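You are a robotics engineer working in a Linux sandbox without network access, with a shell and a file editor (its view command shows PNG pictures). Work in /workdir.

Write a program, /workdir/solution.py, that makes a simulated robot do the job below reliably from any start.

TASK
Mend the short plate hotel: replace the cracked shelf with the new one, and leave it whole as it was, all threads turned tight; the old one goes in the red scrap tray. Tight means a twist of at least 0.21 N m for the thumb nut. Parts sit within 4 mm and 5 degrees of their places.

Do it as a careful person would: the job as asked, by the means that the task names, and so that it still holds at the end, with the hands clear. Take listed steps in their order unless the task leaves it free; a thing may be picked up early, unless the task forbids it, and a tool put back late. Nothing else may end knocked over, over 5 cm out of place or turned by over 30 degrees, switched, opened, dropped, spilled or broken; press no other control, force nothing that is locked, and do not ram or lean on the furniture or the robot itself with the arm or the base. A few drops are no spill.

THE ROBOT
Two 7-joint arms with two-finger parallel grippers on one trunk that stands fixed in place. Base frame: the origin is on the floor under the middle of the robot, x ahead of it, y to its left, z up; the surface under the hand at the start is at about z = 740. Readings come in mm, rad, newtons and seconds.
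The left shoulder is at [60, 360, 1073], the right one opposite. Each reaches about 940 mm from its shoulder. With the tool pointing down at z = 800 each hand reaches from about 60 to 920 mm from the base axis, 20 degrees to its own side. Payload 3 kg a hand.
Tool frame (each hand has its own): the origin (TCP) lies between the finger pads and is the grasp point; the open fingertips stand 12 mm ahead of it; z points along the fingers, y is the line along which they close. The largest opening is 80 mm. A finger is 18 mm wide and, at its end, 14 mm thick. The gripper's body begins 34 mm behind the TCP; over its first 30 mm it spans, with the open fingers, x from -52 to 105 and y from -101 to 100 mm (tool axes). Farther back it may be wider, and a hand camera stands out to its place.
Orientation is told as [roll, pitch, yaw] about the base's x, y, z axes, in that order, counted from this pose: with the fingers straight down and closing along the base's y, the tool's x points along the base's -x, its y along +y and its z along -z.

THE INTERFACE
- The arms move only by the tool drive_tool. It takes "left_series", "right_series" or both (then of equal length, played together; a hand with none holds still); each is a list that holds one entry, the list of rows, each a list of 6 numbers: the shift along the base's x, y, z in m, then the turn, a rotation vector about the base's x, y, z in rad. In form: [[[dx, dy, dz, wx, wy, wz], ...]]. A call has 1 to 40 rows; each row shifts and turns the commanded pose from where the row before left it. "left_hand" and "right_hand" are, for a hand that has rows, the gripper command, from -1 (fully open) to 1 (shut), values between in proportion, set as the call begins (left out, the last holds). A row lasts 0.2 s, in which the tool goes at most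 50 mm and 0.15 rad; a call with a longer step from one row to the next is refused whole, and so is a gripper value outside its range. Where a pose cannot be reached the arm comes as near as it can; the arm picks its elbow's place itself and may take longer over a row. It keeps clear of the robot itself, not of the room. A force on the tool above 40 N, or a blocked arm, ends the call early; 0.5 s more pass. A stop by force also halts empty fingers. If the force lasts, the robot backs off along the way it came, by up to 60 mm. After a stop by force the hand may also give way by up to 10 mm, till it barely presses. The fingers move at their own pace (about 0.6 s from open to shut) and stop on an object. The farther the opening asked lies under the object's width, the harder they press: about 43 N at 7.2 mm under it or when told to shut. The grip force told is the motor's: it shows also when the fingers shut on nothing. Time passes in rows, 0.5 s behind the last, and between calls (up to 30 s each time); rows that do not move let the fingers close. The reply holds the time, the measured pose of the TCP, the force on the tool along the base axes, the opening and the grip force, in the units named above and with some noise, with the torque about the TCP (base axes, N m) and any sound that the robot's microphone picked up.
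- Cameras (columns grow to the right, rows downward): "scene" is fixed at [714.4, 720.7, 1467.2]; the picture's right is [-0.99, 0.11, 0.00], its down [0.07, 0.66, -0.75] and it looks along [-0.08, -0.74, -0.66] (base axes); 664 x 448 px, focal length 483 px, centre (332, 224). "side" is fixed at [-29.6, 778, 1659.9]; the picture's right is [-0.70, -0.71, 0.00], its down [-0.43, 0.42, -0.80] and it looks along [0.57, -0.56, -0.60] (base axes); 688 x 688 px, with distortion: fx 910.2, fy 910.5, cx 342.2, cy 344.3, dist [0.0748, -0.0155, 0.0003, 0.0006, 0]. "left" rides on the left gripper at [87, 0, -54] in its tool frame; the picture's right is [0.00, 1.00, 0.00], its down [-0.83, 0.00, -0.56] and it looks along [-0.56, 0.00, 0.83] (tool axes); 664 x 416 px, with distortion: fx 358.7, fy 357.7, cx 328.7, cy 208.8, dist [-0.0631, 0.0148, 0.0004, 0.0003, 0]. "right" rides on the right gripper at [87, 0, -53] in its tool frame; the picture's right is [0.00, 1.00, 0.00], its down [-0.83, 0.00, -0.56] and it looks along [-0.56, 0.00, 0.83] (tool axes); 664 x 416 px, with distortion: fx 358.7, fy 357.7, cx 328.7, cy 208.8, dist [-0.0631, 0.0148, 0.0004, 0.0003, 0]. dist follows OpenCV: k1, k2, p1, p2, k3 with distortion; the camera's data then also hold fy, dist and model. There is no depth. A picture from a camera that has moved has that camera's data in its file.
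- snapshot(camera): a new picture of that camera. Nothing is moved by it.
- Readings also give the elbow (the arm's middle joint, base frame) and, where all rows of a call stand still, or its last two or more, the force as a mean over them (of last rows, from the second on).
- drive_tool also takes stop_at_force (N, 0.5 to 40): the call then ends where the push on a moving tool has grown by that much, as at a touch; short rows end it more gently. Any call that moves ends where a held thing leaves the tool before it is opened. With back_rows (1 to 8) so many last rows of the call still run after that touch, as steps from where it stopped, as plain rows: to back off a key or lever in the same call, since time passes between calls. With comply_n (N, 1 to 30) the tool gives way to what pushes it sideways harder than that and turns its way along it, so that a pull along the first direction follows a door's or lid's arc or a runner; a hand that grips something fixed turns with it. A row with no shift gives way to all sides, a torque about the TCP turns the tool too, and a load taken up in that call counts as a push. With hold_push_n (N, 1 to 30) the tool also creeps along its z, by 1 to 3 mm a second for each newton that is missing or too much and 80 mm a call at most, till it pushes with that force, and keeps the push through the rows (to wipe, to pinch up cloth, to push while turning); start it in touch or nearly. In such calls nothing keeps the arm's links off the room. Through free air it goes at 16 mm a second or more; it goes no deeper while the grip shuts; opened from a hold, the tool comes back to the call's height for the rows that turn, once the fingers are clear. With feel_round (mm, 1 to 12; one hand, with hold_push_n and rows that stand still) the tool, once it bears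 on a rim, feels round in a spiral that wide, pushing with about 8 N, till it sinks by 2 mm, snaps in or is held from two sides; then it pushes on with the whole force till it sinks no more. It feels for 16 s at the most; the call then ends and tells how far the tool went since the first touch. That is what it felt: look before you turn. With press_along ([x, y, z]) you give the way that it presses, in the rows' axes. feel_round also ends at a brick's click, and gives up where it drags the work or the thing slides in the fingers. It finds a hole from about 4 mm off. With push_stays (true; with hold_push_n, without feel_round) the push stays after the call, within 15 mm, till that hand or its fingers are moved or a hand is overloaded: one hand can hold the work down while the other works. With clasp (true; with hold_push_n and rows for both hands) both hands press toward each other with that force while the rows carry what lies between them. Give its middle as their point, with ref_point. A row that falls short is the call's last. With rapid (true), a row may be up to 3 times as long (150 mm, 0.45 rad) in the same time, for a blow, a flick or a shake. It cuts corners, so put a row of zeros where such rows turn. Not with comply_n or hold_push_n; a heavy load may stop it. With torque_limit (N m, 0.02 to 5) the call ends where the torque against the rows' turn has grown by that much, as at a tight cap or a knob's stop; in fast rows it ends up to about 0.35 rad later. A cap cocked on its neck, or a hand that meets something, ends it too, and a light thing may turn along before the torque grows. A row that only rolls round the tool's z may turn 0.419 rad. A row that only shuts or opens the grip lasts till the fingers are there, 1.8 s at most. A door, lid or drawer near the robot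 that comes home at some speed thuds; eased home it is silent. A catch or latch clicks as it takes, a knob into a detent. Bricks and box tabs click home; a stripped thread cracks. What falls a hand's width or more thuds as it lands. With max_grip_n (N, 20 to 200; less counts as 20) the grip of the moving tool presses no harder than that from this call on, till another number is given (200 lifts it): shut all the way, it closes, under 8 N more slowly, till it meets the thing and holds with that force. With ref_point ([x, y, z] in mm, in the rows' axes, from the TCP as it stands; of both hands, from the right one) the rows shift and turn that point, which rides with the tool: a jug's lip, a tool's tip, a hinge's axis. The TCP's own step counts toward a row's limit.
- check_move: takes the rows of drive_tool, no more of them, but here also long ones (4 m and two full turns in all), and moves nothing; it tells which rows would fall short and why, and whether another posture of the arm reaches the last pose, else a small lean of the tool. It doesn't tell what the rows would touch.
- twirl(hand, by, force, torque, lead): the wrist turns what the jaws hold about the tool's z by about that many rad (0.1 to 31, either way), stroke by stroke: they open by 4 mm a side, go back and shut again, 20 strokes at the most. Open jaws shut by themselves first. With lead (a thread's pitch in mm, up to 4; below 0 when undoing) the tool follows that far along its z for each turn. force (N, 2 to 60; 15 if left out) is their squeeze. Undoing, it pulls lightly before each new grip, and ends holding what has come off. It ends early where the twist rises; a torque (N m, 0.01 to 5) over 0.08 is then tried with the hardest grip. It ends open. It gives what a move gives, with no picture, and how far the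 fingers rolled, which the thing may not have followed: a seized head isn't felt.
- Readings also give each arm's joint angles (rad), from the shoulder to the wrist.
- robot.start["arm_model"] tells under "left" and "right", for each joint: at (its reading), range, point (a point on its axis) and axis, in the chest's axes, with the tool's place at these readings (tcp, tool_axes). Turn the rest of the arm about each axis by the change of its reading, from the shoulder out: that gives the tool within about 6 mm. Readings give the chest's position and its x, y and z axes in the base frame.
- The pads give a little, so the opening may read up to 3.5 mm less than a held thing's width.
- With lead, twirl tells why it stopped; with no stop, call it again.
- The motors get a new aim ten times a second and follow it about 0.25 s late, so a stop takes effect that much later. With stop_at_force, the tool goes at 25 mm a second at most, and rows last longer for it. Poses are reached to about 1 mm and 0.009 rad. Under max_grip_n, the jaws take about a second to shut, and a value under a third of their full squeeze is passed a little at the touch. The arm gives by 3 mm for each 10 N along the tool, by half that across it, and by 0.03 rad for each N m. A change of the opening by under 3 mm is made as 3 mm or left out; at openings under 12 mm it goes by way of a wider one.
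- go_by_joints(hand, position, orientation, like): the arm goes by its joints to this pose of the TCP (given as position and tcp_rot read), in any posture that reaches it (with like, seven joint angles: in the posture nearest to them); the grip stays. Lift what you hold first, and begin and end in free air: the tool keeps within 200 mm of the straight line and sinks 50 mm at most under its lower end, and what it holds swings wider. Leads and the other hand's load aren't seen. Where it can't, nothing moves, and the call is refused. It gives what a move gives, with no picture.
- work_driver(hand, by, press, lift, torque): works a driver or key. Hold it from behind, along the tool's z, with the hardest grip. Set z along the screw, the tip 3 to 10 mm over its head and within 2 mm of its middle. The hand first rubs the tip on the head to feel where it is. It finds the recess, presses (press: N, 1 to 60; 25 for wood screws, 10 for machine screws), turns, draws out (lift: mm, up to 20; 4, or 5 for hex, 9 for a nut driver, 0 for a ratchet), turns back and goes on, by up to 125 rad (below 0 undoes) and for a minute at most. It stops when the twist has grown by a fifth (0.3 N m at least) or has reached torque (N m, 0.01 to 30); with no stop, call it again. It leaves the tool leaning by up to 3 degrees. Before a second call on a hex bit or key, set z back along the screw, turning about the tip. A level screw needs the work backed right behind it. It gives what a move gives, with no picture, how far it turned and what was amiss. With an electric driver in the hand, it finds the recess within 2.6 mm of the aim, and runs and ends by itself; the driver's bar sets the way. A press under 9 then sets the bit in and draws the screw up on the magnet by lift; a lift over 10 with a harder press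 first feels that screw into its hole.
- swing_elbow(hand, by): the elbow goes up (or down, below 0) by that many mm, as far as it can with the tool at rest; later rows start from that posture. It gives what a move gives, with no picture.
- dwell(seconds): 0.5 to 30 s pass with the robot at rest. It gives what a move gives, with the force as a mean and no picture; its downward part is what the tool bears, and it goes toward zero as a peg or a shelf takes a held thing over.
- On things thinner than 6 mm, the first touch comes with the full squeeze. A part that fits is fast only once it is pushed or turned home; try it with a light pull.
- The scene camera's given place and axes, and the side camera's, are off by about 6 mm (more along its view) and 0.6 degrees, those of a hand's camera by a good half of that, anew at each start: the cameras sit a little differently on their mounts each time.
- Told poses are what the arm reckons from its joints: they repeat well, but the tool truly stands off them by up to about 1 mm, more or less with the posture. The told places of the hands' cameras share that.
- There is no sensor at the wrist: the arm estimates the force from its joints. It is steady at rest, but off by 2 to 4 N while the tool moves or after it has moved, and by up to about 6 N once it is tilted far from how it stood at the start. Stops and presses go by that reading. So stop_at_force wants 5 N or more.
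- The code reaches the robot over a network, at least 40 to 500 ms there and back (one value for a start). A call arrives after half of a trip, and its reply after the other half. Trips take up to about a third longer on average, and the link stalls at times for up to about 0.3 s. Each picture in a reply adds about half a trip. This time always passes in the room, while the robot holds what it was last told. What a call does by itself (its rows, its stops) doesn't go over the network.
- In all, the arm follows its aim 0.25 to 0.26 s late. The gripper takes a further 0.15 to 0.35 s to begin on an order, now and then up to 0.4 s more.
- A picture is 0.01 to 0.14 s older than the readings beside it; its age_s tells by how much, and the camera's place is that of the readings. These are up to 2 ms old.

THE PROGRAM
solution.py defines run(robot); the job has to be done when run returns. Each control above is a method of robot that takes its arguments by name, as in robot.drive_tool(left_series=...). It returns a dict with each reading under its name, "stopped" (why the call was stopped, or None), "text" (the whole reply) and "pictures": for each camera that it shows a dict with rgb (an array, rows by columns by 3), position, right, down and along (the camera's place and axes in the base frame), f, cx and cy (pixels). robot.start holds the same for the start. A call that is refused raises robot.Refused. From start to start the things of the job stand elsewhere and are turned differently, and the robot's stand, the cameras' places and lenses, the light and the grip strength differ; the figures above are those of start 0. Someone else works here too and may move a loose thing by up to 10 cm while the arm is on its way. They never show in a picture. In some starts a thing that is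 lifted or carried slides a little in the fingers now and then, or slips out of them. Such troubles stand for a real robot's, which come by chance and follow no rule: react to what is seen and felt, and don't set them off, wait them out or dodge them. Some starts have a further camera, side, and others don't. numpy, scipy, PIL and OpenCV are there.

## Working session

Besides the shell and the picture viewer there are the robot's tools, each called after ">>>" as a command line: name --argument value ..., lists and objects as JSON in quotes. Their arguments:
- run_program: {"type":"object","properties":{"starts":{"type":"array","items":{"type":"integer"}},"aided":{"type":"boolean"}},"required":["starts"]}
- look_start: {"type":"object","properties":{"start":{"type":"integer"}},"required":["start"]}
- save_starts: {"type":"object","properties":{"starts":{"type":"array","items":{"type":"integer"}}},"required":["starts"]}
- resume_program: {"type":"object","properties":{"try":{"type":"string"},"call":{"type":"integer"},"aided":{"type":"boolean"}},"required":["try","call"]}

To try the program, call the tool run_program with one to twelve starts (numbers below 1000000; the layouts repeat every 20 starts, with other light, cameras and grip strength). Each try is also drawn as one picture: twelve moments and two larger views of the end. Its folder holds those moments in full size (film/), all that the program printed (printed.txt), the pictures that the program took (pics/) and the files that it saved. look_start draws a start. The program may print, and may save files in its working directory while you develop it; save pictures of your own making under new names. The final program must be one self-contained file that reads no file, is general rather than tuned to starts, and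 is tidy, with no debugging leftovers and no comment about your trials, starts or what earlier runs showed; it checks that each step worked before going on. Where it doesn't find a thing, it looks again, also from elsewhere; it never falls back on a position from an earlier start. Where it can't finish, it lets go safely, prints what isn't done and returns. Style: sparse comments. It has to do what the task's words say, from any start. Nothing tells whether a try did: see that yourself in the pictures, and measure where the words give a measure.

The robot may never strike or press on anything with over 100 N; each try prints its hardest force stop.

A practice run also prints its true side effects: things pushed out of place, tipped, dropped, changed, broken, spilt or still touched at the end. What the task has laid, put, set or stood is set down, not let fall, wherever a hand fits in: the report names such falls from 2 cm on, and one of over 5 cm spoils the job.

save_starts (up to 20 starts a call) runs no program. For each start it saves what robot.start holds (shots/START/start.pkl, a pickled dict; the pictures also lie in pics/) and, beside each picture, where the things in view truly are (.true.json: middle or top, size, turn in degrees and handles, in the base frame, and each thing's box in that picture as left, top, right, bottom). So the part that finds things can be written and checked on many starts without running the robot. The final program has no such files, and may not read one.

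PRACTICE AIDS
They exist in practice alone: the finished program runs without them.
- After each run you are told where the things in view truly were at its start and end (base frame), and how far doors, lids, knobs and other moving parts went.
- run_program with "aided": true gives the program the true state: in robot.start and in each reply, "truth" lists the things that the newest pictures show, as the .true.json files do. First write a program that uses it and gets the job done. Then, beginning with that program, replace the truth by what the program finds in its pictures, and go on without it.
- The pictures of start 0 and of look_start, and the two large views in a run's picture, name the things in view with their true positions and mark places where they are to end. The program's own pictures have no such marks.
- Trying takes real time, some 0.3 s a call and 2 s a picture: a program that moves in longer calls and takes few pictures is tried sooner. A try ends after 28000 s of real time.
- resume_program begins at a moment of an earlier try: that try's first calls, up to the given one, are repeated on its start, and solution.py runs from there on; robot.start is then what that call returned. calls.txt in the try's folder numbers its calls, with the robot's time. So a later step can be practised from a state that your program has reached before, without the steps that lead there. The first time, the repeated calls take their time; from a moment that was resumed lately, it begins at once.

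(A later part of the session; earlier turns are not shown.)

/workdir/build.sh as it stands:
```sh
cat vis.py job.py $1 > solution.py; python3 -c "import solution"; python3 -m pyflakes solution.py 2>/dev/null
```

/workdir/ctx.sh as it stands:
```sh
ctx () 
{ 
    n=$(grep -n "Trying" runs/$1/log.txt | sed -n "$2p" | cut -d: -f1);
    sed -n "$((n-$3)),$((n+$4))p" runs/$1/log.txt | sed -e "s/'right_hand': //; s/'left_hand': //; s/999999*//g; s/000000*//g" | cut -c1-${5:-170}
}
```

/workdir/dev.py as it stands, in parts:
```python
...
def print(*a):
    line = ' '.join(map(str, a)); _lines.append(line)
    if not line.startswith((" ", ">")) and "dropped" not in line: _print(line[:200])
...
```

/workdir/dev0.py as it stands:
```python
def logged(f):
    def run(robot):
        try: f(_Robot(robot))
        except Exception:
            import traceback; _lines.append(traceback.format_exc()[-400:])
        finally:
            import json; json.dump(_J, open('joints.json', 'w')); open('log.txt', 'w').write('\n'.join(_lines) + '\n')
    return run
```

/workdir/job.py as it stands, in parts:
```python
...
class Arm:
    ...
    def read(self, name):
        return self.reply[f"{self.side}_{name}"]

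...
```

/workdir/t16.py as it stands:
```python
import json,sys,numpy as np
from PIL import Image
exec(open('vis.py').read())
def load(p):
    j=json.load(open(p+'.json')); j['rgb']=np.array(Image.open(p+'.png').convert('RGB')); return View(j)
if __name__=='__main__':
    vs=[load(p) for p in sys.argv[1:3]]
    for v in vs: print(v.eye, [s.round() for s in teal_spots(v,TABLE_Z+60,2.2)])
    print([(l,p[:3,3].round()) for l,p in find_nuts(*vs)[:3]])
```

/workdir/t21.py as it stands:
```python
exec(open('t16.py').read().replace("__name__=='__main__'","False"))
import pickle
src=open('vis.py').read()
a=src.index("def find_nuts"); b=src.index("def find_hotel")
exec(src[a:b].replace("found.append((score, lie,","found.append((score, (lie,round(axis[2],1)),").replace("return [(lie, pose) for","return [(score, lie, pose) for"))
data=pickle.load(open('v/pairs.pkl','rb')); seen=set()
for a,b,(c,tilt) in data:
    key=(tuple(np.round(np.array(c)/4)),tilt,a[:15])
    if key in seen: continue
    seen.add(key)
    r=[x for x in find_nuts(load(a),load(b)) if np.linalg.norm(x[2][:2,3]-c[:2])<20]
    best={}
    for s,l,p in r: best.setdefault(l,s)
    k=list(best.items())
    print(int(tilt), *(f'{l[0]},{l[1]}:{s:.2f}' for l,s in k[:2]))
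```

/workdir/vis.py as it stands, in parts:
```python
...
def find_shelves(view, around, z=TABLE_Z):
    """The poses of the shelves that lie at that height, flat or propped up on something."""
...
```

```bash
cd /workdir; sed -i "s/    print(int(tilt), \*/    if not k: print(a,c,[(round(s,2),l,p[:3,3].round()) for s,l,p in find_nuts(load(a),load(b))[:1]])\n    if 0: print(int(tilt), */" t21.py; python3 t21.py;  cat vis.py job.py dev.py dev0.py exp4.py > solution.py; python3 -c "import solution"
```

```text
runs/032_start3/pics/104_right (478.0, -278.0, 750.0) [(np.float64(0.64), (2, np.float64(-1.0)), array([ 393., -221.,  745.]))]
runs/033_start4/pics/169_right (381.0, -102.0, 750.0) [(np.float64(0.95), (0, np.float64(1.0)), array([ 399., -111.,  744.]))]
```

>>> run_program --starts '[0,2,3,4]' --aided true

```text
start 0: the program ran to its end; ended at 684 s after 363 calls; force stops 0; side effects: ht nut on the floor; picture: runs/034_start0/film.png
truly, at the start (base frame, mm): shelf middle [675.0, -21.0, 777.0], turned -90.0 degrees; shelf middle [675.0, -21.0, 812.0], turned -90.0 degrees; new shelf middle [735.0, 245.0, 757.0], turned 100.0 degrees; shelf middle [675.0, -21.0, 882.0], turned -90.0 degrees; thumb nut middle [675.0, -105.0, 910.0], turned -90.0 degrees; cracked shelf middle [675.0, -21.0, 847.0], turned -90.0 degrees; scrap top [695.0, -310.0, 744.0], turned -90.0 degrees; blue well insert middle [640.0, 420.0, 753.0], turned -90.0 degrees; green well insert middle [715.0, 420.0, 753.0], turned -90.0 degrees
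truly, at the end (base frame, mm): shelf middle [675.0, -21.0, 777.0], turned -90.0 degrees; shelf middle [675.0, -21.0, 811.0], turned -90.0 degrees; new shelf middle [735.0, 245.0, 757.0], turned 100.0 degrees; shelf middle [675.0, -21.0, 881.0], turned -90.0 degrees; cracked shelf middle [675.0, -21.0, 846.0], turned -90.0 degrees; scrap top [695.0, -310.0, 744.0], turned -90.0 degrees; blue well insert middle [640.0, 420.0, 753.0], turned -90.0 degrees; green well insert middle [715.0, 420.0, 753.0], turned -90.0 degrees; green well insert middle [640.0, 492.0, 753.0], turned -90.0 degrees; blue well insert middle [715.0, 492.0, 753.0], turned -90.0 degrees; deep lid middle [825.0, 495.0, 764.0], turned -88.0 degrees; yellow well insert middle [640.0, 565.0, 753.0], turned -90.0 degrees; yellow well insert middle [715.0, 565.0, 753.0], turned -90.0 degrees; red scrap tray middle [695.0, -310.0, 755.0], turned -90.0 degrees; leaflet middle [926.0, -141.0, 873.0], turned -81.0 degrees
DROP 0 [-23.3  37.2] 186
FOUND 0 [-22.1  37.2] 10
DROP 1 [-40.9  65.4] 186
FOUND 2 [-27.7  72.3] 0
DROP 2 [-70. 112.] 171
Trying to recover: the thumb nut is not to be seen.
Trying to recover: the thumb nut is not to be seen.
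Trying to recover: the thumb nut is not to be seen.
FAILED

start 2: the program ran to its end; ended at 531 s after 294 calls; force stops 0; side effects: ht nut on the floor; picture: runs/034_start2/film.png
truly, at the start (base frame, mm): shelf middle [625.0, -21.0, 777.0], turned -90.0 degrees; shelf middle [625.0, -21.0, 812.0], turned -90.0 degrees; new shelf middle [613.0, 220.0, 757.0], turned 82.0 degrees; shelf middle [625.0, -21.0, 882.0], turned -90.0 degrees; thumb nut middle [625.0, -105.0, 910.0], turned -90.0 degrees; cracked shelf middle [625.0, -21.0, 847.0], turned -90.0 degrees; scrap top [645.0, -310.0, 744.0], turned -90.0 degrees; red scrap tray middle [645.0, -310.0, 755.0], turned -90.0 degrees
truly, at the end (base frame, mm): shelf middle [625.0, -21.0, 777.0], turned -90.0 degrees; shelf middle [625.0, -21.0, 811.0], turned -90.0 degrees; new shelf middle [613.0, 220.0, 757.0], turned 82.0 degrees; shelf middle [625.0, -21.0, 881.0], turned -90.0 degrees; thumb nut middle [208.0, -168.0, 9.0], turned 34.0 degrees; cracked shelf middle [625.0, -21.0, 846.0], turned -90.0 degrees; scrap top [645.0, -310.0, 744.0], turned -90.0 degrees; blue well insert middle [590.0, 420.0, 753.0], turned -90.0 degrees; green well insert middle [590.0, 492.0, 753.0], turned -90.0 degrees; green well insert middle [665.0, 420.0, 753.0], turned -90.0 degrees; red scrap tray middle [645.0, -310.0, 755.0], turned -90.0 degrees; yellow well insert middle [590.0, 565.0, 753.0], turned -90.0 degrees; blue well insert middle [665.0, 492.0, 753.0], turned -90.0 degrees; yellow well insert middle [665.0, 565.0, 753.0], turned -90.0 degrees; deep lid middle [775.0, 495.0, 764.0], turned -88.0 degrees
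DROP 0 [-32.3  51.7] 186
FOUND 0 [-30.4 114.3] 0
DROP 1 [-26.2  42. ] 186
FOUND 0 [-25.4  40.3] 10
DROP 2 [-53.6  85.8] 186
Trying to recover: the thumb nut is not to be seen.
Trying to recover: the thumb nut is not to be seen.
Trying to recover: the thumb nut is not to be seen.
FAILED

start 3: the program ran to its end; ended at 794 s after 374 calls; force stops 0; side effects: none; picture: runs/034_start3/film.png
truly, at the start (base frame, mm): shelf middle [575.0, -121.0, 777.0], turned -90.0 degrees; shelf middle [575.0, -121.0, 812.0], turned -90.0 degrees; new shelf middle [530.0, 154.0, 757.0], turned 100.0 degrees; shelf middle [575.0, -121.0, 882.0], turned -90.0 degrees; thumb nut middle [575.0, -205.0, 910.0], turned -90.0 degrees; cracked shelf middle [575.0, -121.0, 847.0], turned -90.0 degrees; scrap top [595.0, -410.0, 744.0], turned -90.0 degrees; red scrap tray middle [595.0, -410.0, 755.0], turned -90.0 degrees
truly, at the end (base frame, mm): shelf middle [575.0, -121.0, 777.0], turned -90.0 degrees; shelf middle [575.0, -121.0, 811.0], turned -90.0 degrees; new shelf middle [530.0, 154.0, 757.0], turned 100.0 degrees; shelf middle [575.0, -121.0, 881.0], turned -90.0 degrees; thumb nut middle [466.0, -501.0, 749.0], turned -53.0 degrees; cracked shelf middle [575.0, -121.0, 846.0], turned -90.0 degrees; scrap top [595.0, -410.0, 744.0], turned -90.0 degrees; red scrap tray middle [595.0, -410.0, 755.0], turned -90.0 degrees; blue well insert middle [540.0, 320.0, 753.0], turned -90.0 degrees; green well insert middle [615.0, 320.0, 753.0], turned -90.0 degrees; blue well insert middle [615.0, 392.0, 753.0], turned -90.0 degrees; deep lid middle [725.0, 395.0, 764.0], turned -88.0 degrees
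DROP 0 [-30.9  49.5] 186
FOUND 2 [-48.4  79.6] 0
DROP 1 [-23.9  38.2] 186
FOUND 0 [-23.6  37.4] 10
DROP 2 [-62.3  99.7] 186
FOUND 0 [ -57.5 -111.3] 0
DROP 3 [-11.8  18.8] 186
FOUND 2 [-42.3 186.3] 0

start 4: the program ran to its end; ended at 515 s after 198 calls; force stops 0; side effects: none; picture: runs/034_start4/film.png
truly, at the start (base frame, mm): shelf middle [575.0, -21.0, 777.0], turned -90.0 degrees; shelf middle [575.0, -21.0, 812.0], turned -90.0 degrees; new shelf middle [483.0, 268.0, 757.0], turned -144.0 degrees; shelf middle [575.0, -21.0, 882.0], turned -90.0 degrees; thumb nut middle [575.0, -105.0, 910.0], turned -90.0 degrees; cracked shelf middle [575.0, -21.0, 847.0], turned -90.0 degrees; scrap top [595.0, -310.0, 744.0], turned -90.0 degrees; red scrap tray middle [595.0, -310.0, 755.0], turned -90.0 degrees; blue well insert middle [540.0, 420.0, 753.0], turned -90.0 degrees; green well insert middle [615.0, 420.0, 753.0], turned -90.0 degrees
truly, at the end (base frame, mm): shelf middle [575.0, -21.0, 777.0], turned -90.0 degrees; shelf middle [575.0, -21.0, 811.0], turned -90.0 degrees; new shelf middle [483.0, 268.0, 757.0], turned -144.0 degrees; shelf middle [575.0, -21.0, 881.0], turned -90.0 degrees; thumb nut middle [532.0, -132.0, 759.0], turned -16.0 degrees; cracked shelf middle [575.0, -21.0, 846.0], turned -90.0 degrees; scrap top [595.0, -310.0, 744.0], turned -90.0 degrees; green well insert middle [540.0, 492.0, 753.0], turned -90.0 degrees; blue well insert middle [540.0, 420.0, 753.0], turned -90.0 degrees; yellow well insert middle [540.0, 565.0, 753.0], turned -90.0 degrees; blue well insert middle [615.0, 492.0, 753.0], turned -90.0 degrees; green well insert middle [615.0, 420.0, 753.0], turned -90.0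 degrees; yellow well insert middle [615.0, 565.0, 753.0], turned -90.0 degrees; red scrap tray middle [595.0, -310.0, 755.0], turned -90.0 degrees; deep lid middle [725.0, 495.0, 764.0], turned -88.0 degrees
DROP 0 [-30.6  48.9] 186
FOUND 2 [-41.5  81.2] 0
DROP 1 [-26.6  42.6] 186
FOUND 0 [-26.6  43. ] 10
Trying to recover: no hand can get at the thumb nut.
FOUND 0 [-26.5  43.2] 10
Trying to recover: no hand can get at the thumb nut.
FOUND 0 [-26.7  43.1] 10
Trying to recover: no hand can get at the thumb nut.
FAILED
```

```bash
cd /workdir; cp job.py old/job_v3.py; cp vis.py old/vis_v3.py; sh build.sh dev.py; (python3 t14.py 0 | tail -22 | cut -c1-150)
```

```text
0 l0/1.6/0 l0/1.6/0 l0/-1.6/0 l0/1.6/0 l0/1.6/0
2 l0/1.6/0 l0/1.6/0 l0/1.6/0 l0/1.6/0
4 l0/-1.6/0 l0/-1.6/0 l0/-1.6/0 l0/-1.6/0 l0/-1.6/0 l0/-1.6/0 l0/-1.6/0
6 l0/-1.6/0 l0/-1.6/0.6 l0/-1.6/0 l0/-1.6/0 l0/-1.6/0
8 l0/1.6/0 l0/1.6/0 l0/1.6/0 l0/1.6/0 l0/1.6/0 l0/-1.6/0 l0/1.6/0
10 l0/1.6/0 l0/1.6/0 l0/1.6/0 r0/-1.6/0 l0/1.6/0 l0/1.6/0
12 l0/1.6/0 l0/1.6/0 l0/1.6/0 l0/1.6/0 l0/1.6/0 l0/1.6/0
14 l0/-1.6/0 l0/-1.6/0 l0/-1.6/0 l0/-1.6/0 l0/-1.6/0 l0/-1.6/0 l0/-1.6/0
16 r0/-1.6/0 r0/-1.6/0 l25/3.1/0 l0/1.6/0.6 l0/-1.6/0 l0/-1.6/0
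18 l0/1.6/0 l0/1.6/0 l0/1.6/0 l0/1.6/0 l0/1.6/0 l0/1.6/0 l0/1.6/0
```

>>> run_program --starts '[40,41,42,43,44,45,46,47]'

```text
start 40: the program ran to its end; ended at 801 s after 277 calls; force stops 1, the hardest at 40 N; side effects: none; picture: runs/035_start40/film.png
truly, at the start (base frame, mm): shelf middle [675.0, -21.0, 777.0], turned -90.0 degrees; shelf middle [675.0, -21.0, 812.0], turned -90.0 degrees; new shelf middle [735.0, 245.0, 757.0], turned 100.0 degrees; shelf middle [675.0, -20.0, 882.0], turned -90.0 degrees; thumb nut middle [675.0, -105.0, 910.0], turned -90.0 degrees; cracked shelf middle [675.0, -21.0, 847.0], turned -90.0 degrees; scrap top [695.0, -310.0, 744.0], turned -90.0 degrees; red scrap tray middle [695.0, -310.0, 755.0], turned -90.0 degrees
truly, at the end (base frame, mm): shelf middle [675.0, -21.0, 777.0], turned -90.0 degrees; shelf middle [675.0, -21.0, 812.0], turned -90.0 degrees; new shelf middle [675.0, -21.0, 847.0], turned -90.0 degrees; shelf middle [675.0, -21.0, 882.0], turned -90.0 degrees; thumb nut middle [675.0, -105.0, 910.0], turned 109.0 degrees; cracked shelf middle [697.0, -303.0, 761.0], turned -90.0 degrees; scrap top [695.0, -310.0, 744.0], turned -90.0 degrees; green well insert middle [640.0, 492.0, 753.0], turned -90.0 degrees; blue well insert middle [640.0, 420.0, 753.0], turned -90.0 degrees; red scrap tray middle [695.0, -310.0, 755.0], turned -90.0 degrees; yellow well insert middle [640.0, 565.0, 753.0], turned -90.0 degrees; blue well insert middle [715.0, 492.0, 753.0], turned -90.0 degrees; green well insert middle [715.0, 420.0, 753.0], turned -90.0 degrees; yellow well insert middle [715.0, 565.0, 753.0], turned -90.0 degrees; deep lid middle [825.0, 495.0, 764.0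], turned -88.0 degrees; leaflet middle [926.0, -141.0, 873.0], turned -81.0 degrees
Trying to fit the new shelf: the new shelf slipped out of the fingers.
Letting go: the right arm was stopped.
The thumb nut withstands 0.35 N m.
The hotel is mended and the cracked shelf is in the scrap tray.

start 41: the program ran to its end; ended at 735 s after 236 calls; force stops 0; side effects: none; picture: runs/035_start41/film.png
truly, at the start (base frame, mm): shelf middle [775.0, -21.0, 777.0], turned -90.0 degrees; shelf middle [775.0, -21.0, 812.0], turned -90.0 degrees; new shelf middle [728.0, 274.0, 757.0], turned 5.0 degrees; shelf middle [775.0, -20.0, 882.0], turned -90.0 degrees; thumb nut middle [775.0, -105.0, 910.0], turned -90.0 degrees; cracked shelf middle [775.0, -21.0, 847.0], turned -90.0 degrees; scrap top [795.0, -310.0, 744.0], turned -90.0 degrees; red scrap tray middle [795.0, -310.0, 755.0], turned -90.0 degrees
truly, at the end (base frame, mm): shelf middle [775.0, -21.0, 777.0], turned -90.0 degrees; shelf middle [775.0, -21.0, 812.0], turned -90.0 degrees; new shelf middle [775.0, -21.0, 847.0], turned -90.0 degrees; shelf middle [775.0, -21.0, 882.0], turned -90.0 degrees; thumb nut middle [775.0, -105.0, 910.0], turned 118.0 degrees; cracked shelf middle [798.0, -302.0, 761.0], turned -89.0 degrees; scrap top [795.0, -310.0, 744.0], turned -90.0 degrees; red scrap tray middle [795.0, -310.0, 755.0], turned -90.0 degrees; blue well insert middle [740.0, 420.0, 753.0], turned -90.0 degrees; green well insert middle [815.0, 420.0, 753.0], turned -90.0 degrees; yellow well insert middle [815.0, 565.0, 753.0], turned -90.0 degrees; deep lid middle [925.0, 495.0, 764.0], turned -88.0 degrees
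Trying to fit the new shelf: the new shelf is not where it was.
The thumb nut withstands 0.36 N m.
The hotel is mended and the cracked shelf is in the scrap tray.

start 42: the program ran to its end; ended at 787 s after 274 calls; force stops 0; side effects: none; picture: runs/035_start42/film.png
truly, at the start (base frame, mm): shelf middle [625.0, -21.0, 777.0], turned -90.0 degrees; shelf middle [625.0, -21.0, 812.0], turned -90.0 degrees; new shelf middle [613.0, 221.0, 757.0], turned 82.0 degrees; shelf middle [625.0, -20.0, 882.0], turned -90.0 degrees; thumb nut middle [625.0, -105.0, 910.0], turned -90.0 degrees; cracked shelf middle [625.0, -21.0, 847.0], turned -90.0 degrees; scrap top [645.0, -310.0, 744.0], turned -90.0 degrees; red scrap tray middle [645.0, -310.0, 755.0], turned -90.0 degrees; blue well insert middle [590.0, 420.0, 753.0], turned -90.0 degrees; green well insert middle [665.0, 420.0, 753.0], turned -90.0 degrees
truly, at the end (base frame, mm): shelf middle [625.0, -21.0, 777.0], turned -90.0 degrees; shelf middle [625.0, -21.0, 812.0], turned -90.0 degrees; new shelf middle [625.0, -21.0, 847.0], turned -90.0 degrees; shelf middle [625.0, -21.0, 882.0], turned -90.0 degrees; thumb nut middle [625.0, -105.0, 910.0], turned 107.0 degrees; cracked shelf middle [648.0, -303.0, 761.0], turned -90.0 degrees; scrap top [645.0, -310.0, 744.0], turned -90.0 degrees; red scrap tray middle [645.0, -310.0, 755.0], turned -90.0 degrees
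Trying to take the thumb nut off: the thumb nut slipped out of the fingers.
Trying to fit the new shelf: the new shelf slipped out of the fingers.
Trying to fit the new shelf: the new shelf slipped out of the fingers.
The thumb nut withstands 0.44 N m.
The hotel is mended and the cracked shelf is in the scrap tray.

start 43: the program ran to its end; ended at 774 s after 236 calls; force stops 0; side effects: none; picture: runs/035_start43/film.png
truly, at the start (base frame, mm): shelf middle [575.0, -121.0, 777.0], turned -90.0 degrees; shelf middle [575.0, -121.0, 812.0], turned -90.0 degrees; new shelf middle [530.0, 154.0, 757.0], turned 100.0 degrees; shelf middle [575.0, -121.0, 882.0], turned -90.0 degrees; thumb nut middle [575.0, -205.0, 910.0], turned -90.0 degrees; cracked shelf middle [575.0, -121.0, 847.0], turned -90.0 degrees; scrap top [595.0, -410.0, 744.0], turned -90.0 degrees
truly, at the end (base frame, mm): shelf middle [575.0, -121.0, 777.0], turned -90.0 degrees; shelf middle [575.0, -121.0, 812.0], turned -90.0 degrees; new shelf middle [575.0, -121.0, 847.0], turned -90.0 degrees; shelf middle [575.0, -121.0, 882.0], turned -90.0 degrees; thumb nut middle [575.0, -205.0, 910.0], turned 124.0 degrees; cracked shelf middle [596.0, -403.0, 761.0], turned -90.0 degrees; scrap top [595.0, -410.0, 744.0], turned -90.0 degrees; blue well insert middle [540.0, 320.0, 753.0], turned -90.0 degrees; green well insert middle [540.0, 392.0, 753.0], turned -90.0 degrees; red scrap tray middle [595.0, -410.0, 755.0], turned -90.0 degrees; green well insert middle [615.0, 320.0, 753.0], turned -90.0 degrees; blue well insert middle [615.0, 392.0, 753.0], turned -90.0 degrees; deep lid middle [725.0, 395.0, 764.0], turned -88.0 degrees
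The thumb nut withstands 0.34 N m.
The hotel is mended and the cracked shelf is in the scrap tray.

start 44: the program ran to its end; ended at 774 s after 251 calls; force stops 0; side effects: none; picture: runs/035_start44/film.png
truly, at the start (base frame, mm): shelf middle [575.0, -21.0, 777.0], turned -90.0 degrees; shelf middle [575.0, -21.0, 812.0], turned -90.0 degrees; new shelf middle [483.0, 268.0, 757.0], turned -144.0 degrees; shelf middle [575.0, -21.0, 882.0], turned -90.0 degrees; thumb nut middle [575.0, -105.0, 910.0], turned -90.0 degrees; cracked shelf middle [575.0, -21.0, 847.0], turned -90.0 degrees; scrap top [595.0, -310.0, 744.0], turned -90.0 degrees; red scrap tray middle [595.0, -310.0, 755.0], turned -90.0 degrees
truly, at the end (base frame, mm): shelf middle [575.0, -21.0, 777.0], turned -90.0 degrees; shelf middle [575.0, -21.0, 812.0], turned -90.0 degrees; new shelf middle [575.0, -21.0, 847.0], turned -90.0 degrees; shelf middle [575.0, -21.0, 882.0], turned -90.0 degrees; thumb nut middle [575.0, -105.0, 910.0], turned 80.0 degrees; cracked shelf middle [598.0, -302.0, 761.0], turned -90.0 degrees; scrap top [595.0, -310.0, 744.0], turned -90.0 degrees; green well insert middle [540.0, 492.0, 753.0], turned -90.0 degrees; blue well insert middle [540.0, 420.0, 753.0], turned -90.0 degrees; red scrap tray middle [595.0, -310.0, 755.0], turned -90.0 degrees; yellow well insert middle [540.0, 565.0, 753.0], turned -90.0 degrees; blue well insert middle [615.0, 492.0, 753.0], turned -90.0 degrees; green well insert middle [615.0, 420.0, 753.0], turned -90.0 degrees; deep lid middle [725.0, 495.0, 764.0], turned -88.0 degrees
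The thumb nut withstands 0.37 N m.
The hotel is mended and the cracked shelf is in the scrap tray.

start 45: the program did not end by itself; ended at 351 s after 119 calls; force stops 0; side effects: none; picture: runs/035_start45/film.png
truly, at the start (base frame, mm): shelf middle [575.0, -21.0, 777.0], turned -90.0 degrees; shelf middle [575.0, -21.0, 812.0], turned -90.0 degrees; new shelf middle [597.0, 252.0, 757.0], turned 72.0 degrees; shelf middle [575.0, -21.0, 882.0], turned -90.0 degrees; thumb nut middle [575.0, -105.0, 910.0], turned -90.0 degrees; cracked shelf middle [575.0, -21.0, 847.0], turned -90.0 degrees; scrap top [595.0, -310.0, 744.0], turned -90.0 degrees; green well insert middle [615.0, 420.0, 753.0], turned -90.0 degrees; red scrap tray middle [595.0, -310.0, 755.0], turned -90.0 degrees; leaflet middle [795.0, -163.0, 873.0], turned -93.0 degrees
truly, at the end (base frame, mm): shelf middle [575.0, -21.0, 776.0], turned -90.0 degrees; shelf middle [575.0, -21.0, 811.0], turned -90.0 degrees; new shelf middle [597.0, 252.0, 757.0], turned 72.0 degrees; shelf middle [380.0, -308.0, 757.0], turned -90.0 degrees; thumb nut middle [464.0, -401.0, 749.0], turned 88.0 degrees; cracked shelf middle [599.0, -304.0, 761.0], turned -90.0 degrees; scrap top [595.0, -310.0, 744.0], turned -90.0 degrees; red scrap tray middle [595.0, -310.0, 755.0], turned -90.0 degrees; leaflet middle [795.0, -163.0, 873.0], turned -93.0 degrees; blue well insert middle [540.0, 420.0, 753.0], turned -90.0 degrees; green well insert middle [615.0, 420.0, 753.0], turned -90.0 degrees; green well insert middle [540.0, 492.0, 753.0], turned -90.0 degrees; blue well insert middle [615.0, 492.0, 753.0], turned -90.0 degrees

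start 46: the program ran to its end; ended at 752 s after 237 calls; force stops 0; side effects: none; picture: runs/035_start46/film.png
truly, at the start (base frame, mm): shelf middle [575.0, -21.0, 777.0], turned -90.0 degrees; shelf middle [575.0, -21.0, 812.0], turned -90.0 degrees; new shelf middle [431.0, 169.0, 757.0], turned 178.0 degrees; shelf middle [575.0, -21.0, 882.0], turned -90.0 degrees; thumb nut middle [575.0, -105.0, 910.0], turned -90.0 degrees; cracked shelf middle [575.0, -21.0, 847.0], turned -90.0 degrees; scrap top [595.0, -310.0, 744.0], turned -90.0 degrees; red scrap tray middle [595.0, -310.0, 755.0], turned -90.0 degrees; blue well insert middle [540.0, 420.0, 753.0], turned -90.0 degrees; green well insert middle [615.0, 420.0, 753.0], turned -90.0 degrees
truly, at the end (base frame, mm): shelf middle [575.0, -21.0, 777.0], turned -90.0 degrees; shelf middle [575.0, -21.0, 812.0], turned -90.0 degrees; new shelf middle [575.0, -21.0, 847.0], turned -90.0 degrees; shelf middle [575.0, -21.0, 882.0], turned -90.0 degrees; thumb nut middle [575.0, -105.0, 910.0], turned 122.0 degrees; cracked shelf middle [598.0, -302.0, 761.0], turned -90.0 degrees; scrap top [595.0, -310.0, 744.0], turned -90.0 degrees; red scrap tray middle [595.0, -310.0, 755.0], turned -90.0 degrees
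The thumb nut withstands 0.36 N m.
The hotel is mended and the cracked shelf is in the scrap tray.

start 47: the program ran to its end; ended at 860 s after 273 calls; force stops 0; side effects: none; picture: runs/035_start47/film.png
truly, at the start (base frame, mm): shelf middle [575.0, -71.0, 777.0], turned -90.0 degrees; shelf middle [575.0, -71.0, 812.0], turned -90.0 degrees; new shelf middle [576.0, 156.0, 757.0], turned 180.0 degrees; shelf middle [575.0, -71.0, 882.0], turned -90.0 degrees; thumb nut middle [575.0, -155.0, 910.0], turned -90.0 degrees; cracked shelf middle [575.0, -71.0, 847.0], turned -90.0 degrees; scrap top [595.0, -360.0, 744.0], turned -90.0 degrees; blue well insert middle [540.0, 370.0, 753.0], turned -90.0 degrees; green well insert middle [615.0, 370.0, 753.0], turned -90.0 degrees; leaflet middle [872.0, 20.0, 873.0], turned -105.0 degrees
truly, at the end (base frame, mm): shelf middle [575.0, -71.0, 777.0], turned -90.0 degrees; shelf middle [575.0, -71.0, 812.0], turned -90.0 degrees; new shelf middle [575.0, -71.0, 847.0], turned -90.0 degrees; shelf middle [575.0, -71.0, 882.0], turned -90.0 degrees; thumb nut middle [575.0, -155.0, 910.0], turned 90.0 degrees; cracked shelf middle [596.0, -353.0, 761.0], turned -90.0 degrees; scrap top [595.0, -360.0, 744.0], turned -90.0 degrees; red scrap tray middle [595.0, -360.0, 755.0], turned -90.0 degrees; blue well insert middle [540.0, 370.0, 753.0], turned -90.0 degrees; green well insert middle [615.0, 370.0, 753.0], turned -90.0 degrees; blue well insert middle [615.0, 442.0, 753.0], turned -90.0 degrees; deep lid middle [725.0, 445.0, 764.0], turned -88.0 degrees
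Trying to put the cracked shelf in the scrap tray: the cracked shelf is not where it was.
Trying to put the cracked shelf in the scrap tray: the cracked shelf slipped out of the fingers.
The thumb nut withstands 0.49 N m.
The hotel is mended and the cracked shelf is in the scrap tray.
```

```bash
cd /workdir; ls runs/035_start45; cat runs/035_start45/printed.txt | tail; tail -6 runs/035_start45/calls.txt | cut -c1-200; ls -la --time-style=full-iso runs/035_start45/pics | tail -4; ls -la --time-style=full-iso runs/035_start45 runs/035_start44/log.txt runs/035_start46/log.txt; tail -12 runs/035_start45/log.txt 2>/dev/null | cut -c1-170
```

```text
calls.txt
film
film.png
pics
printed.txt
solution.py
114 344.6 s drive_tool
115 346.1 s drive_tool
116 347.6 s go_by_joints
117 348.9 s drive_tool
118 350.8 s drive_tool
119 350.9 s snapshot
-rw-r--r-- 1 agent agent    270 1970-01-01 00:00:00.000000000 +0000 128_right.json
-rw-r--r-- 1 agent agent 273788 1970-01-01 00:00:00.000000000 +0000 128_right.png
-rw-r--r-- 1 agent agent    265 1970-01-01 00:00:00.000000000 +0000 134_left.json
-rw-r--r-- 1 agent agent 308732 1970-01-01 00:00:00.000000000 +0000 134_left.png
-rw-r--r-- 1 agent agent 29107 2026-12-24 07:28:14.035252858 +0000 runs/035_start44/log.txt
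-rw-r--r-- 1 agent agent 27592 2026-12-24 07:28:03.979669158 +0000 runs/035_start46/log.txt

runs/035_start45:
total 1284
drwxr-xr-x   4 agent agent    4096 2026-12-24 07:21:37.049042104 +0000 .
drwxr-xr-x 118 agent agent    4096 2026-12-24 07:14:58.029027521 +0000 ..
-rw-r--r--   1 agent agent    2530 1970-01-01 00:00:00.000000000 +0000 calls.txt
drwxr-xr-x   2 agent agent    4096 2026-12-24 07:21:36.273042076 +0000 film
-rw-r--r--   1 agent agent 1213483 1970-01-01 00:00:00.000000000 +0000 film.png
drwxr-xr-x   2 agent agent    4096 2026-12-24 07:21:04.826563451 +0000 pics
-rw-r--r--   1 agent agent       0 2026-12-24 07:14:57.198537553 +0000 printed.txt
-rw-r--r--   1 agent agent   74424 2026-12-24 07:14:56.666059915 +0000 solution.py
```

```bash
cd /workdir; . ./ctx.sh; ctx 035_start40 1 10 30 165
```

```text
    r 430 drive [497.  -94.7 761.9] y-1.59 F[-1.0, -2.6, 2.0] M-0.15 w35.8 q0.0,0.4,0.48 e-318 _hand=1.0 ['head pan, tilt: [-0.026, 0.738]']
  = match new shelf [497.  -94.1 741.6] h88.9 t0.4 share 0.81 moved [-0.   0.3  1.6]
> carry right 
  = route 10,178,55,89 10,150,55,89 10,150,55,89 10,150,55,90 -1,150,55,90 -1,150,186,90 -1,0,186,90
    r 432 drive [496.5 -94.1 782.8] y-1.59 F[-1.2, -1.6, 2.6] M-0.20 w35.6 q0.0,0.4,0.54 e-319 force=20 ['head pan, tilt: [-0.026, 0.738]']
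    r 433 drive [497.7 -94.8 815.8] y-1.59 F[-0.9, -2.1, 0.4] M-0.16 w35.6 q0.0,0.4,0.63 e-321  ['head pan, tilt: [-0.026, 0.738]']
    r 434 drive [525.4 -95.  816.9] y-1.59 F[-2.1, -3.1, 0.7] M-0.21 w35.6 q0.0,0.4,0.69 e-322  ['head pan, tilt: [-0.026, 0.738]']
    r 435 drive [ 525.1 -106.3  817.8] y-1.58 F[-1.8, -1.1, -0.3] M-0.20 w35.6 q0.0,0.4,0.69 e-326  ['head pan, tilt: [-0.026, 0.738]']
    r 437 drive [ 524.9 -105.7  948.1] y-1.58 F[-1.4, -2.0, -1.3] M-0.19 w35.6 q0.0,0.4,1.01 e-330  ['head pan, tilt: [-0.026, 0.738]']
    r 440 drive [651.2 -91.7 954.1] y-1.56 F[-10.9, 3.7, 8.1] M-0.20 w1.5 q0.0,0.3,1.21 e-331  ['head pan, tilt: [-0.026, 0.738]', 'stopped in row 7 : F passed its l
Trying to fit the new shelf: the new shelf slipped out of the fingers.
> let_go
    r 441 drive [652.4 -97.1 971. ] y-1.56 F[-2.1, -1.5, 0.2] M-0.13 w0.0 q0.0,0.3,1.24 e-332  ['head pan, tilt: [-0.026, 0.738]', 'stopped in row 2 : the held thing
Letting go: the right arm was stopped.
> find new shelf
    r 445 drive [ 674.3 -103.3  994.5] y0.00 F[-0.8, -1.1, -1.3] M-0.04 w79.9 q0.2,0.2,0.46 e-299 _hand=-1.0 ['head pan, tilt: [-0.026, 0.738]']
  = match new shelf [ 665.9 -101.8  829.4] h89.3 t2.0 share 0.23 moved [ 2.8  9.2 -0.6]
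  = match new shelf [ 673.9 -105.6  843.6] h90.0 t1.3 share 0.21 moved [-1.   1.2  4.6]
  = match new shelf [ 673.2 -106.   849.7] h89.8 t0.7 share 0.16 moved [-1.4  1.9  1.7]
  = match new shelf [ 677.  -106.   853.6] h92.3 t1.6 share 0.16 moved [-1.5 -1.9 -3.4]
  = match new shelf [ 676.6 -106.   854.7] h92.1 t1.5 share 0.16 moved [ -1.5  -1.5 -11.3]
  = match new shelf [ 669.6 -103.5  872.4] h89.8 t1.3 share 0.16 moved [ 1.1  5.5 -2.6]
  = match new shelf [ 667.7 -105.9  883. ] h89.8 t1.7 share 0.14 moved [-1.3  7.4 -1. ]
  = match new shelf [ 670.7 -108.6  899.1] h93.1 t0.3 share 0.12 moved [-4.   4.4  6.1]
  = match new shelf [ 675.9 -102.5  907.8] h87.9 t0.9 share 0.11 moved [ 2.1 -0.8  5.8]
  = match new shelf [ 681.7 -101.8  912.1] h84.0 t0.8 share 0.12 moved [ 2.7 -6.6  1.1]
    r 448 drive [ 558.9   -7.5 1071.1] y-0.00 F[0.5, -1.5, 0.0] M0.16 w79.9 q0.3,0.3,0.66 e-291 _hand=-1.0 ['head pan, tilt: [-0.026, 0.738]']
  = candidates ['[570.  -92.3 740. ] h104.4 t0.0']
  = find_near True lie 0 [570.  -92.3 740. ] h104.4 t0.0
> fit_shelf new shelf  
> park new shelf
    r 460 drive [ 414.  -174.9 1069.1] y0.00 F[-0.2, -0.5, -1.4] M0.11 w79.9 q0.3,0.2,0.38 e-359 _hand=-1.0 ['head pan, tilt: [-0.026, 0.738]']
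  = choose_spot new shelf [  8.6 175. ] hotel [ 675.1 -104.6  865. ] h89.9 t0.0 mount [1.6 1.8 8.3]
> relocate new shelf 
  = best_grip right [ 0.  0. 30.] yaw -1.57 lean 0 open 58
  = best_grip right [ 0.  0. 30.] yaw -1.57 lean 0 open 58
> take right new shelf 
    r 463 drive [570.7 -92.  974.7] y0.25 F[-0.6, -1.3, 0.1] M0.03 w58.0 q0.3,0.2,0.28 e-304 _hand=-0.45 ['head pan, tilt: [-0.026, 0.738]']
    r 464 drive [569.7 -92.3 815.3] y0.25 F[-0.1, -2.4, -0.7] M0.14 w58.0 q0.3,0.2,0.34 e-279 _hand=-0.45 ['head pan, tilt: [-0.026, 0.738]']
  = match new shelf [569.6 -91.8 741.4] h104.3 t0.4 share 0.89 moved [0.5 0.3 1.4]
    r 466 drive [569.8 -92.1 814.7] y0.26 F[0.4, -2.3, -0.9] M0.10 w58.0 q0.3,0.2,0.34 e-279  ['head pan, tilt: [-0.026, 0.738]']
```

```bash
cd /workdir; cat > t22.py <<'P'
exec(open('t16.py').read().replace("__name__=='__main__'","False"))
import time,resource,faulthandler; faulthandler.enable()
v=load('runs/035_start45/pics/134_left')
print('base MB',resource.getrusage(0).ru_maxrss//1024)
for z in (740,820):
    t=time.process_time(); r=find_shelves(v,np.array([555,225,740.]),z)
    print(z,[p[:3,3].round() for p in r],round(time.process_time()-t,1),'s peak MB',resource.getrusage(0).ru_maxrss//1024)
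P
python3 t22.py; free -m; cat /sys/fs/cgroup/memory.max /sys/fs/cgroup/memory.events 2>/dev/null; dmesg 2>/dev/null | tail -3; ulimit -a | grep -E "mem|cpu"
```

```text
base MB 110
740 [array([619., 330., 741.])] 5.6 s peak MB 1030
820 [array([ 564., -100.,  805.])] 5.6 s peak MB 1030
               total        used        free      shared  buff/cache   available
Mem:            3984         459        3418          13         334        3525
Swap:              0           0           0
max locked memory           (kbytes, -l) 8192
max memory size             (kbytes, -m) unlimited
cpu time                   (seconds, -t) unlimited
virtual memory              (kbytes, -v) unlimited
```

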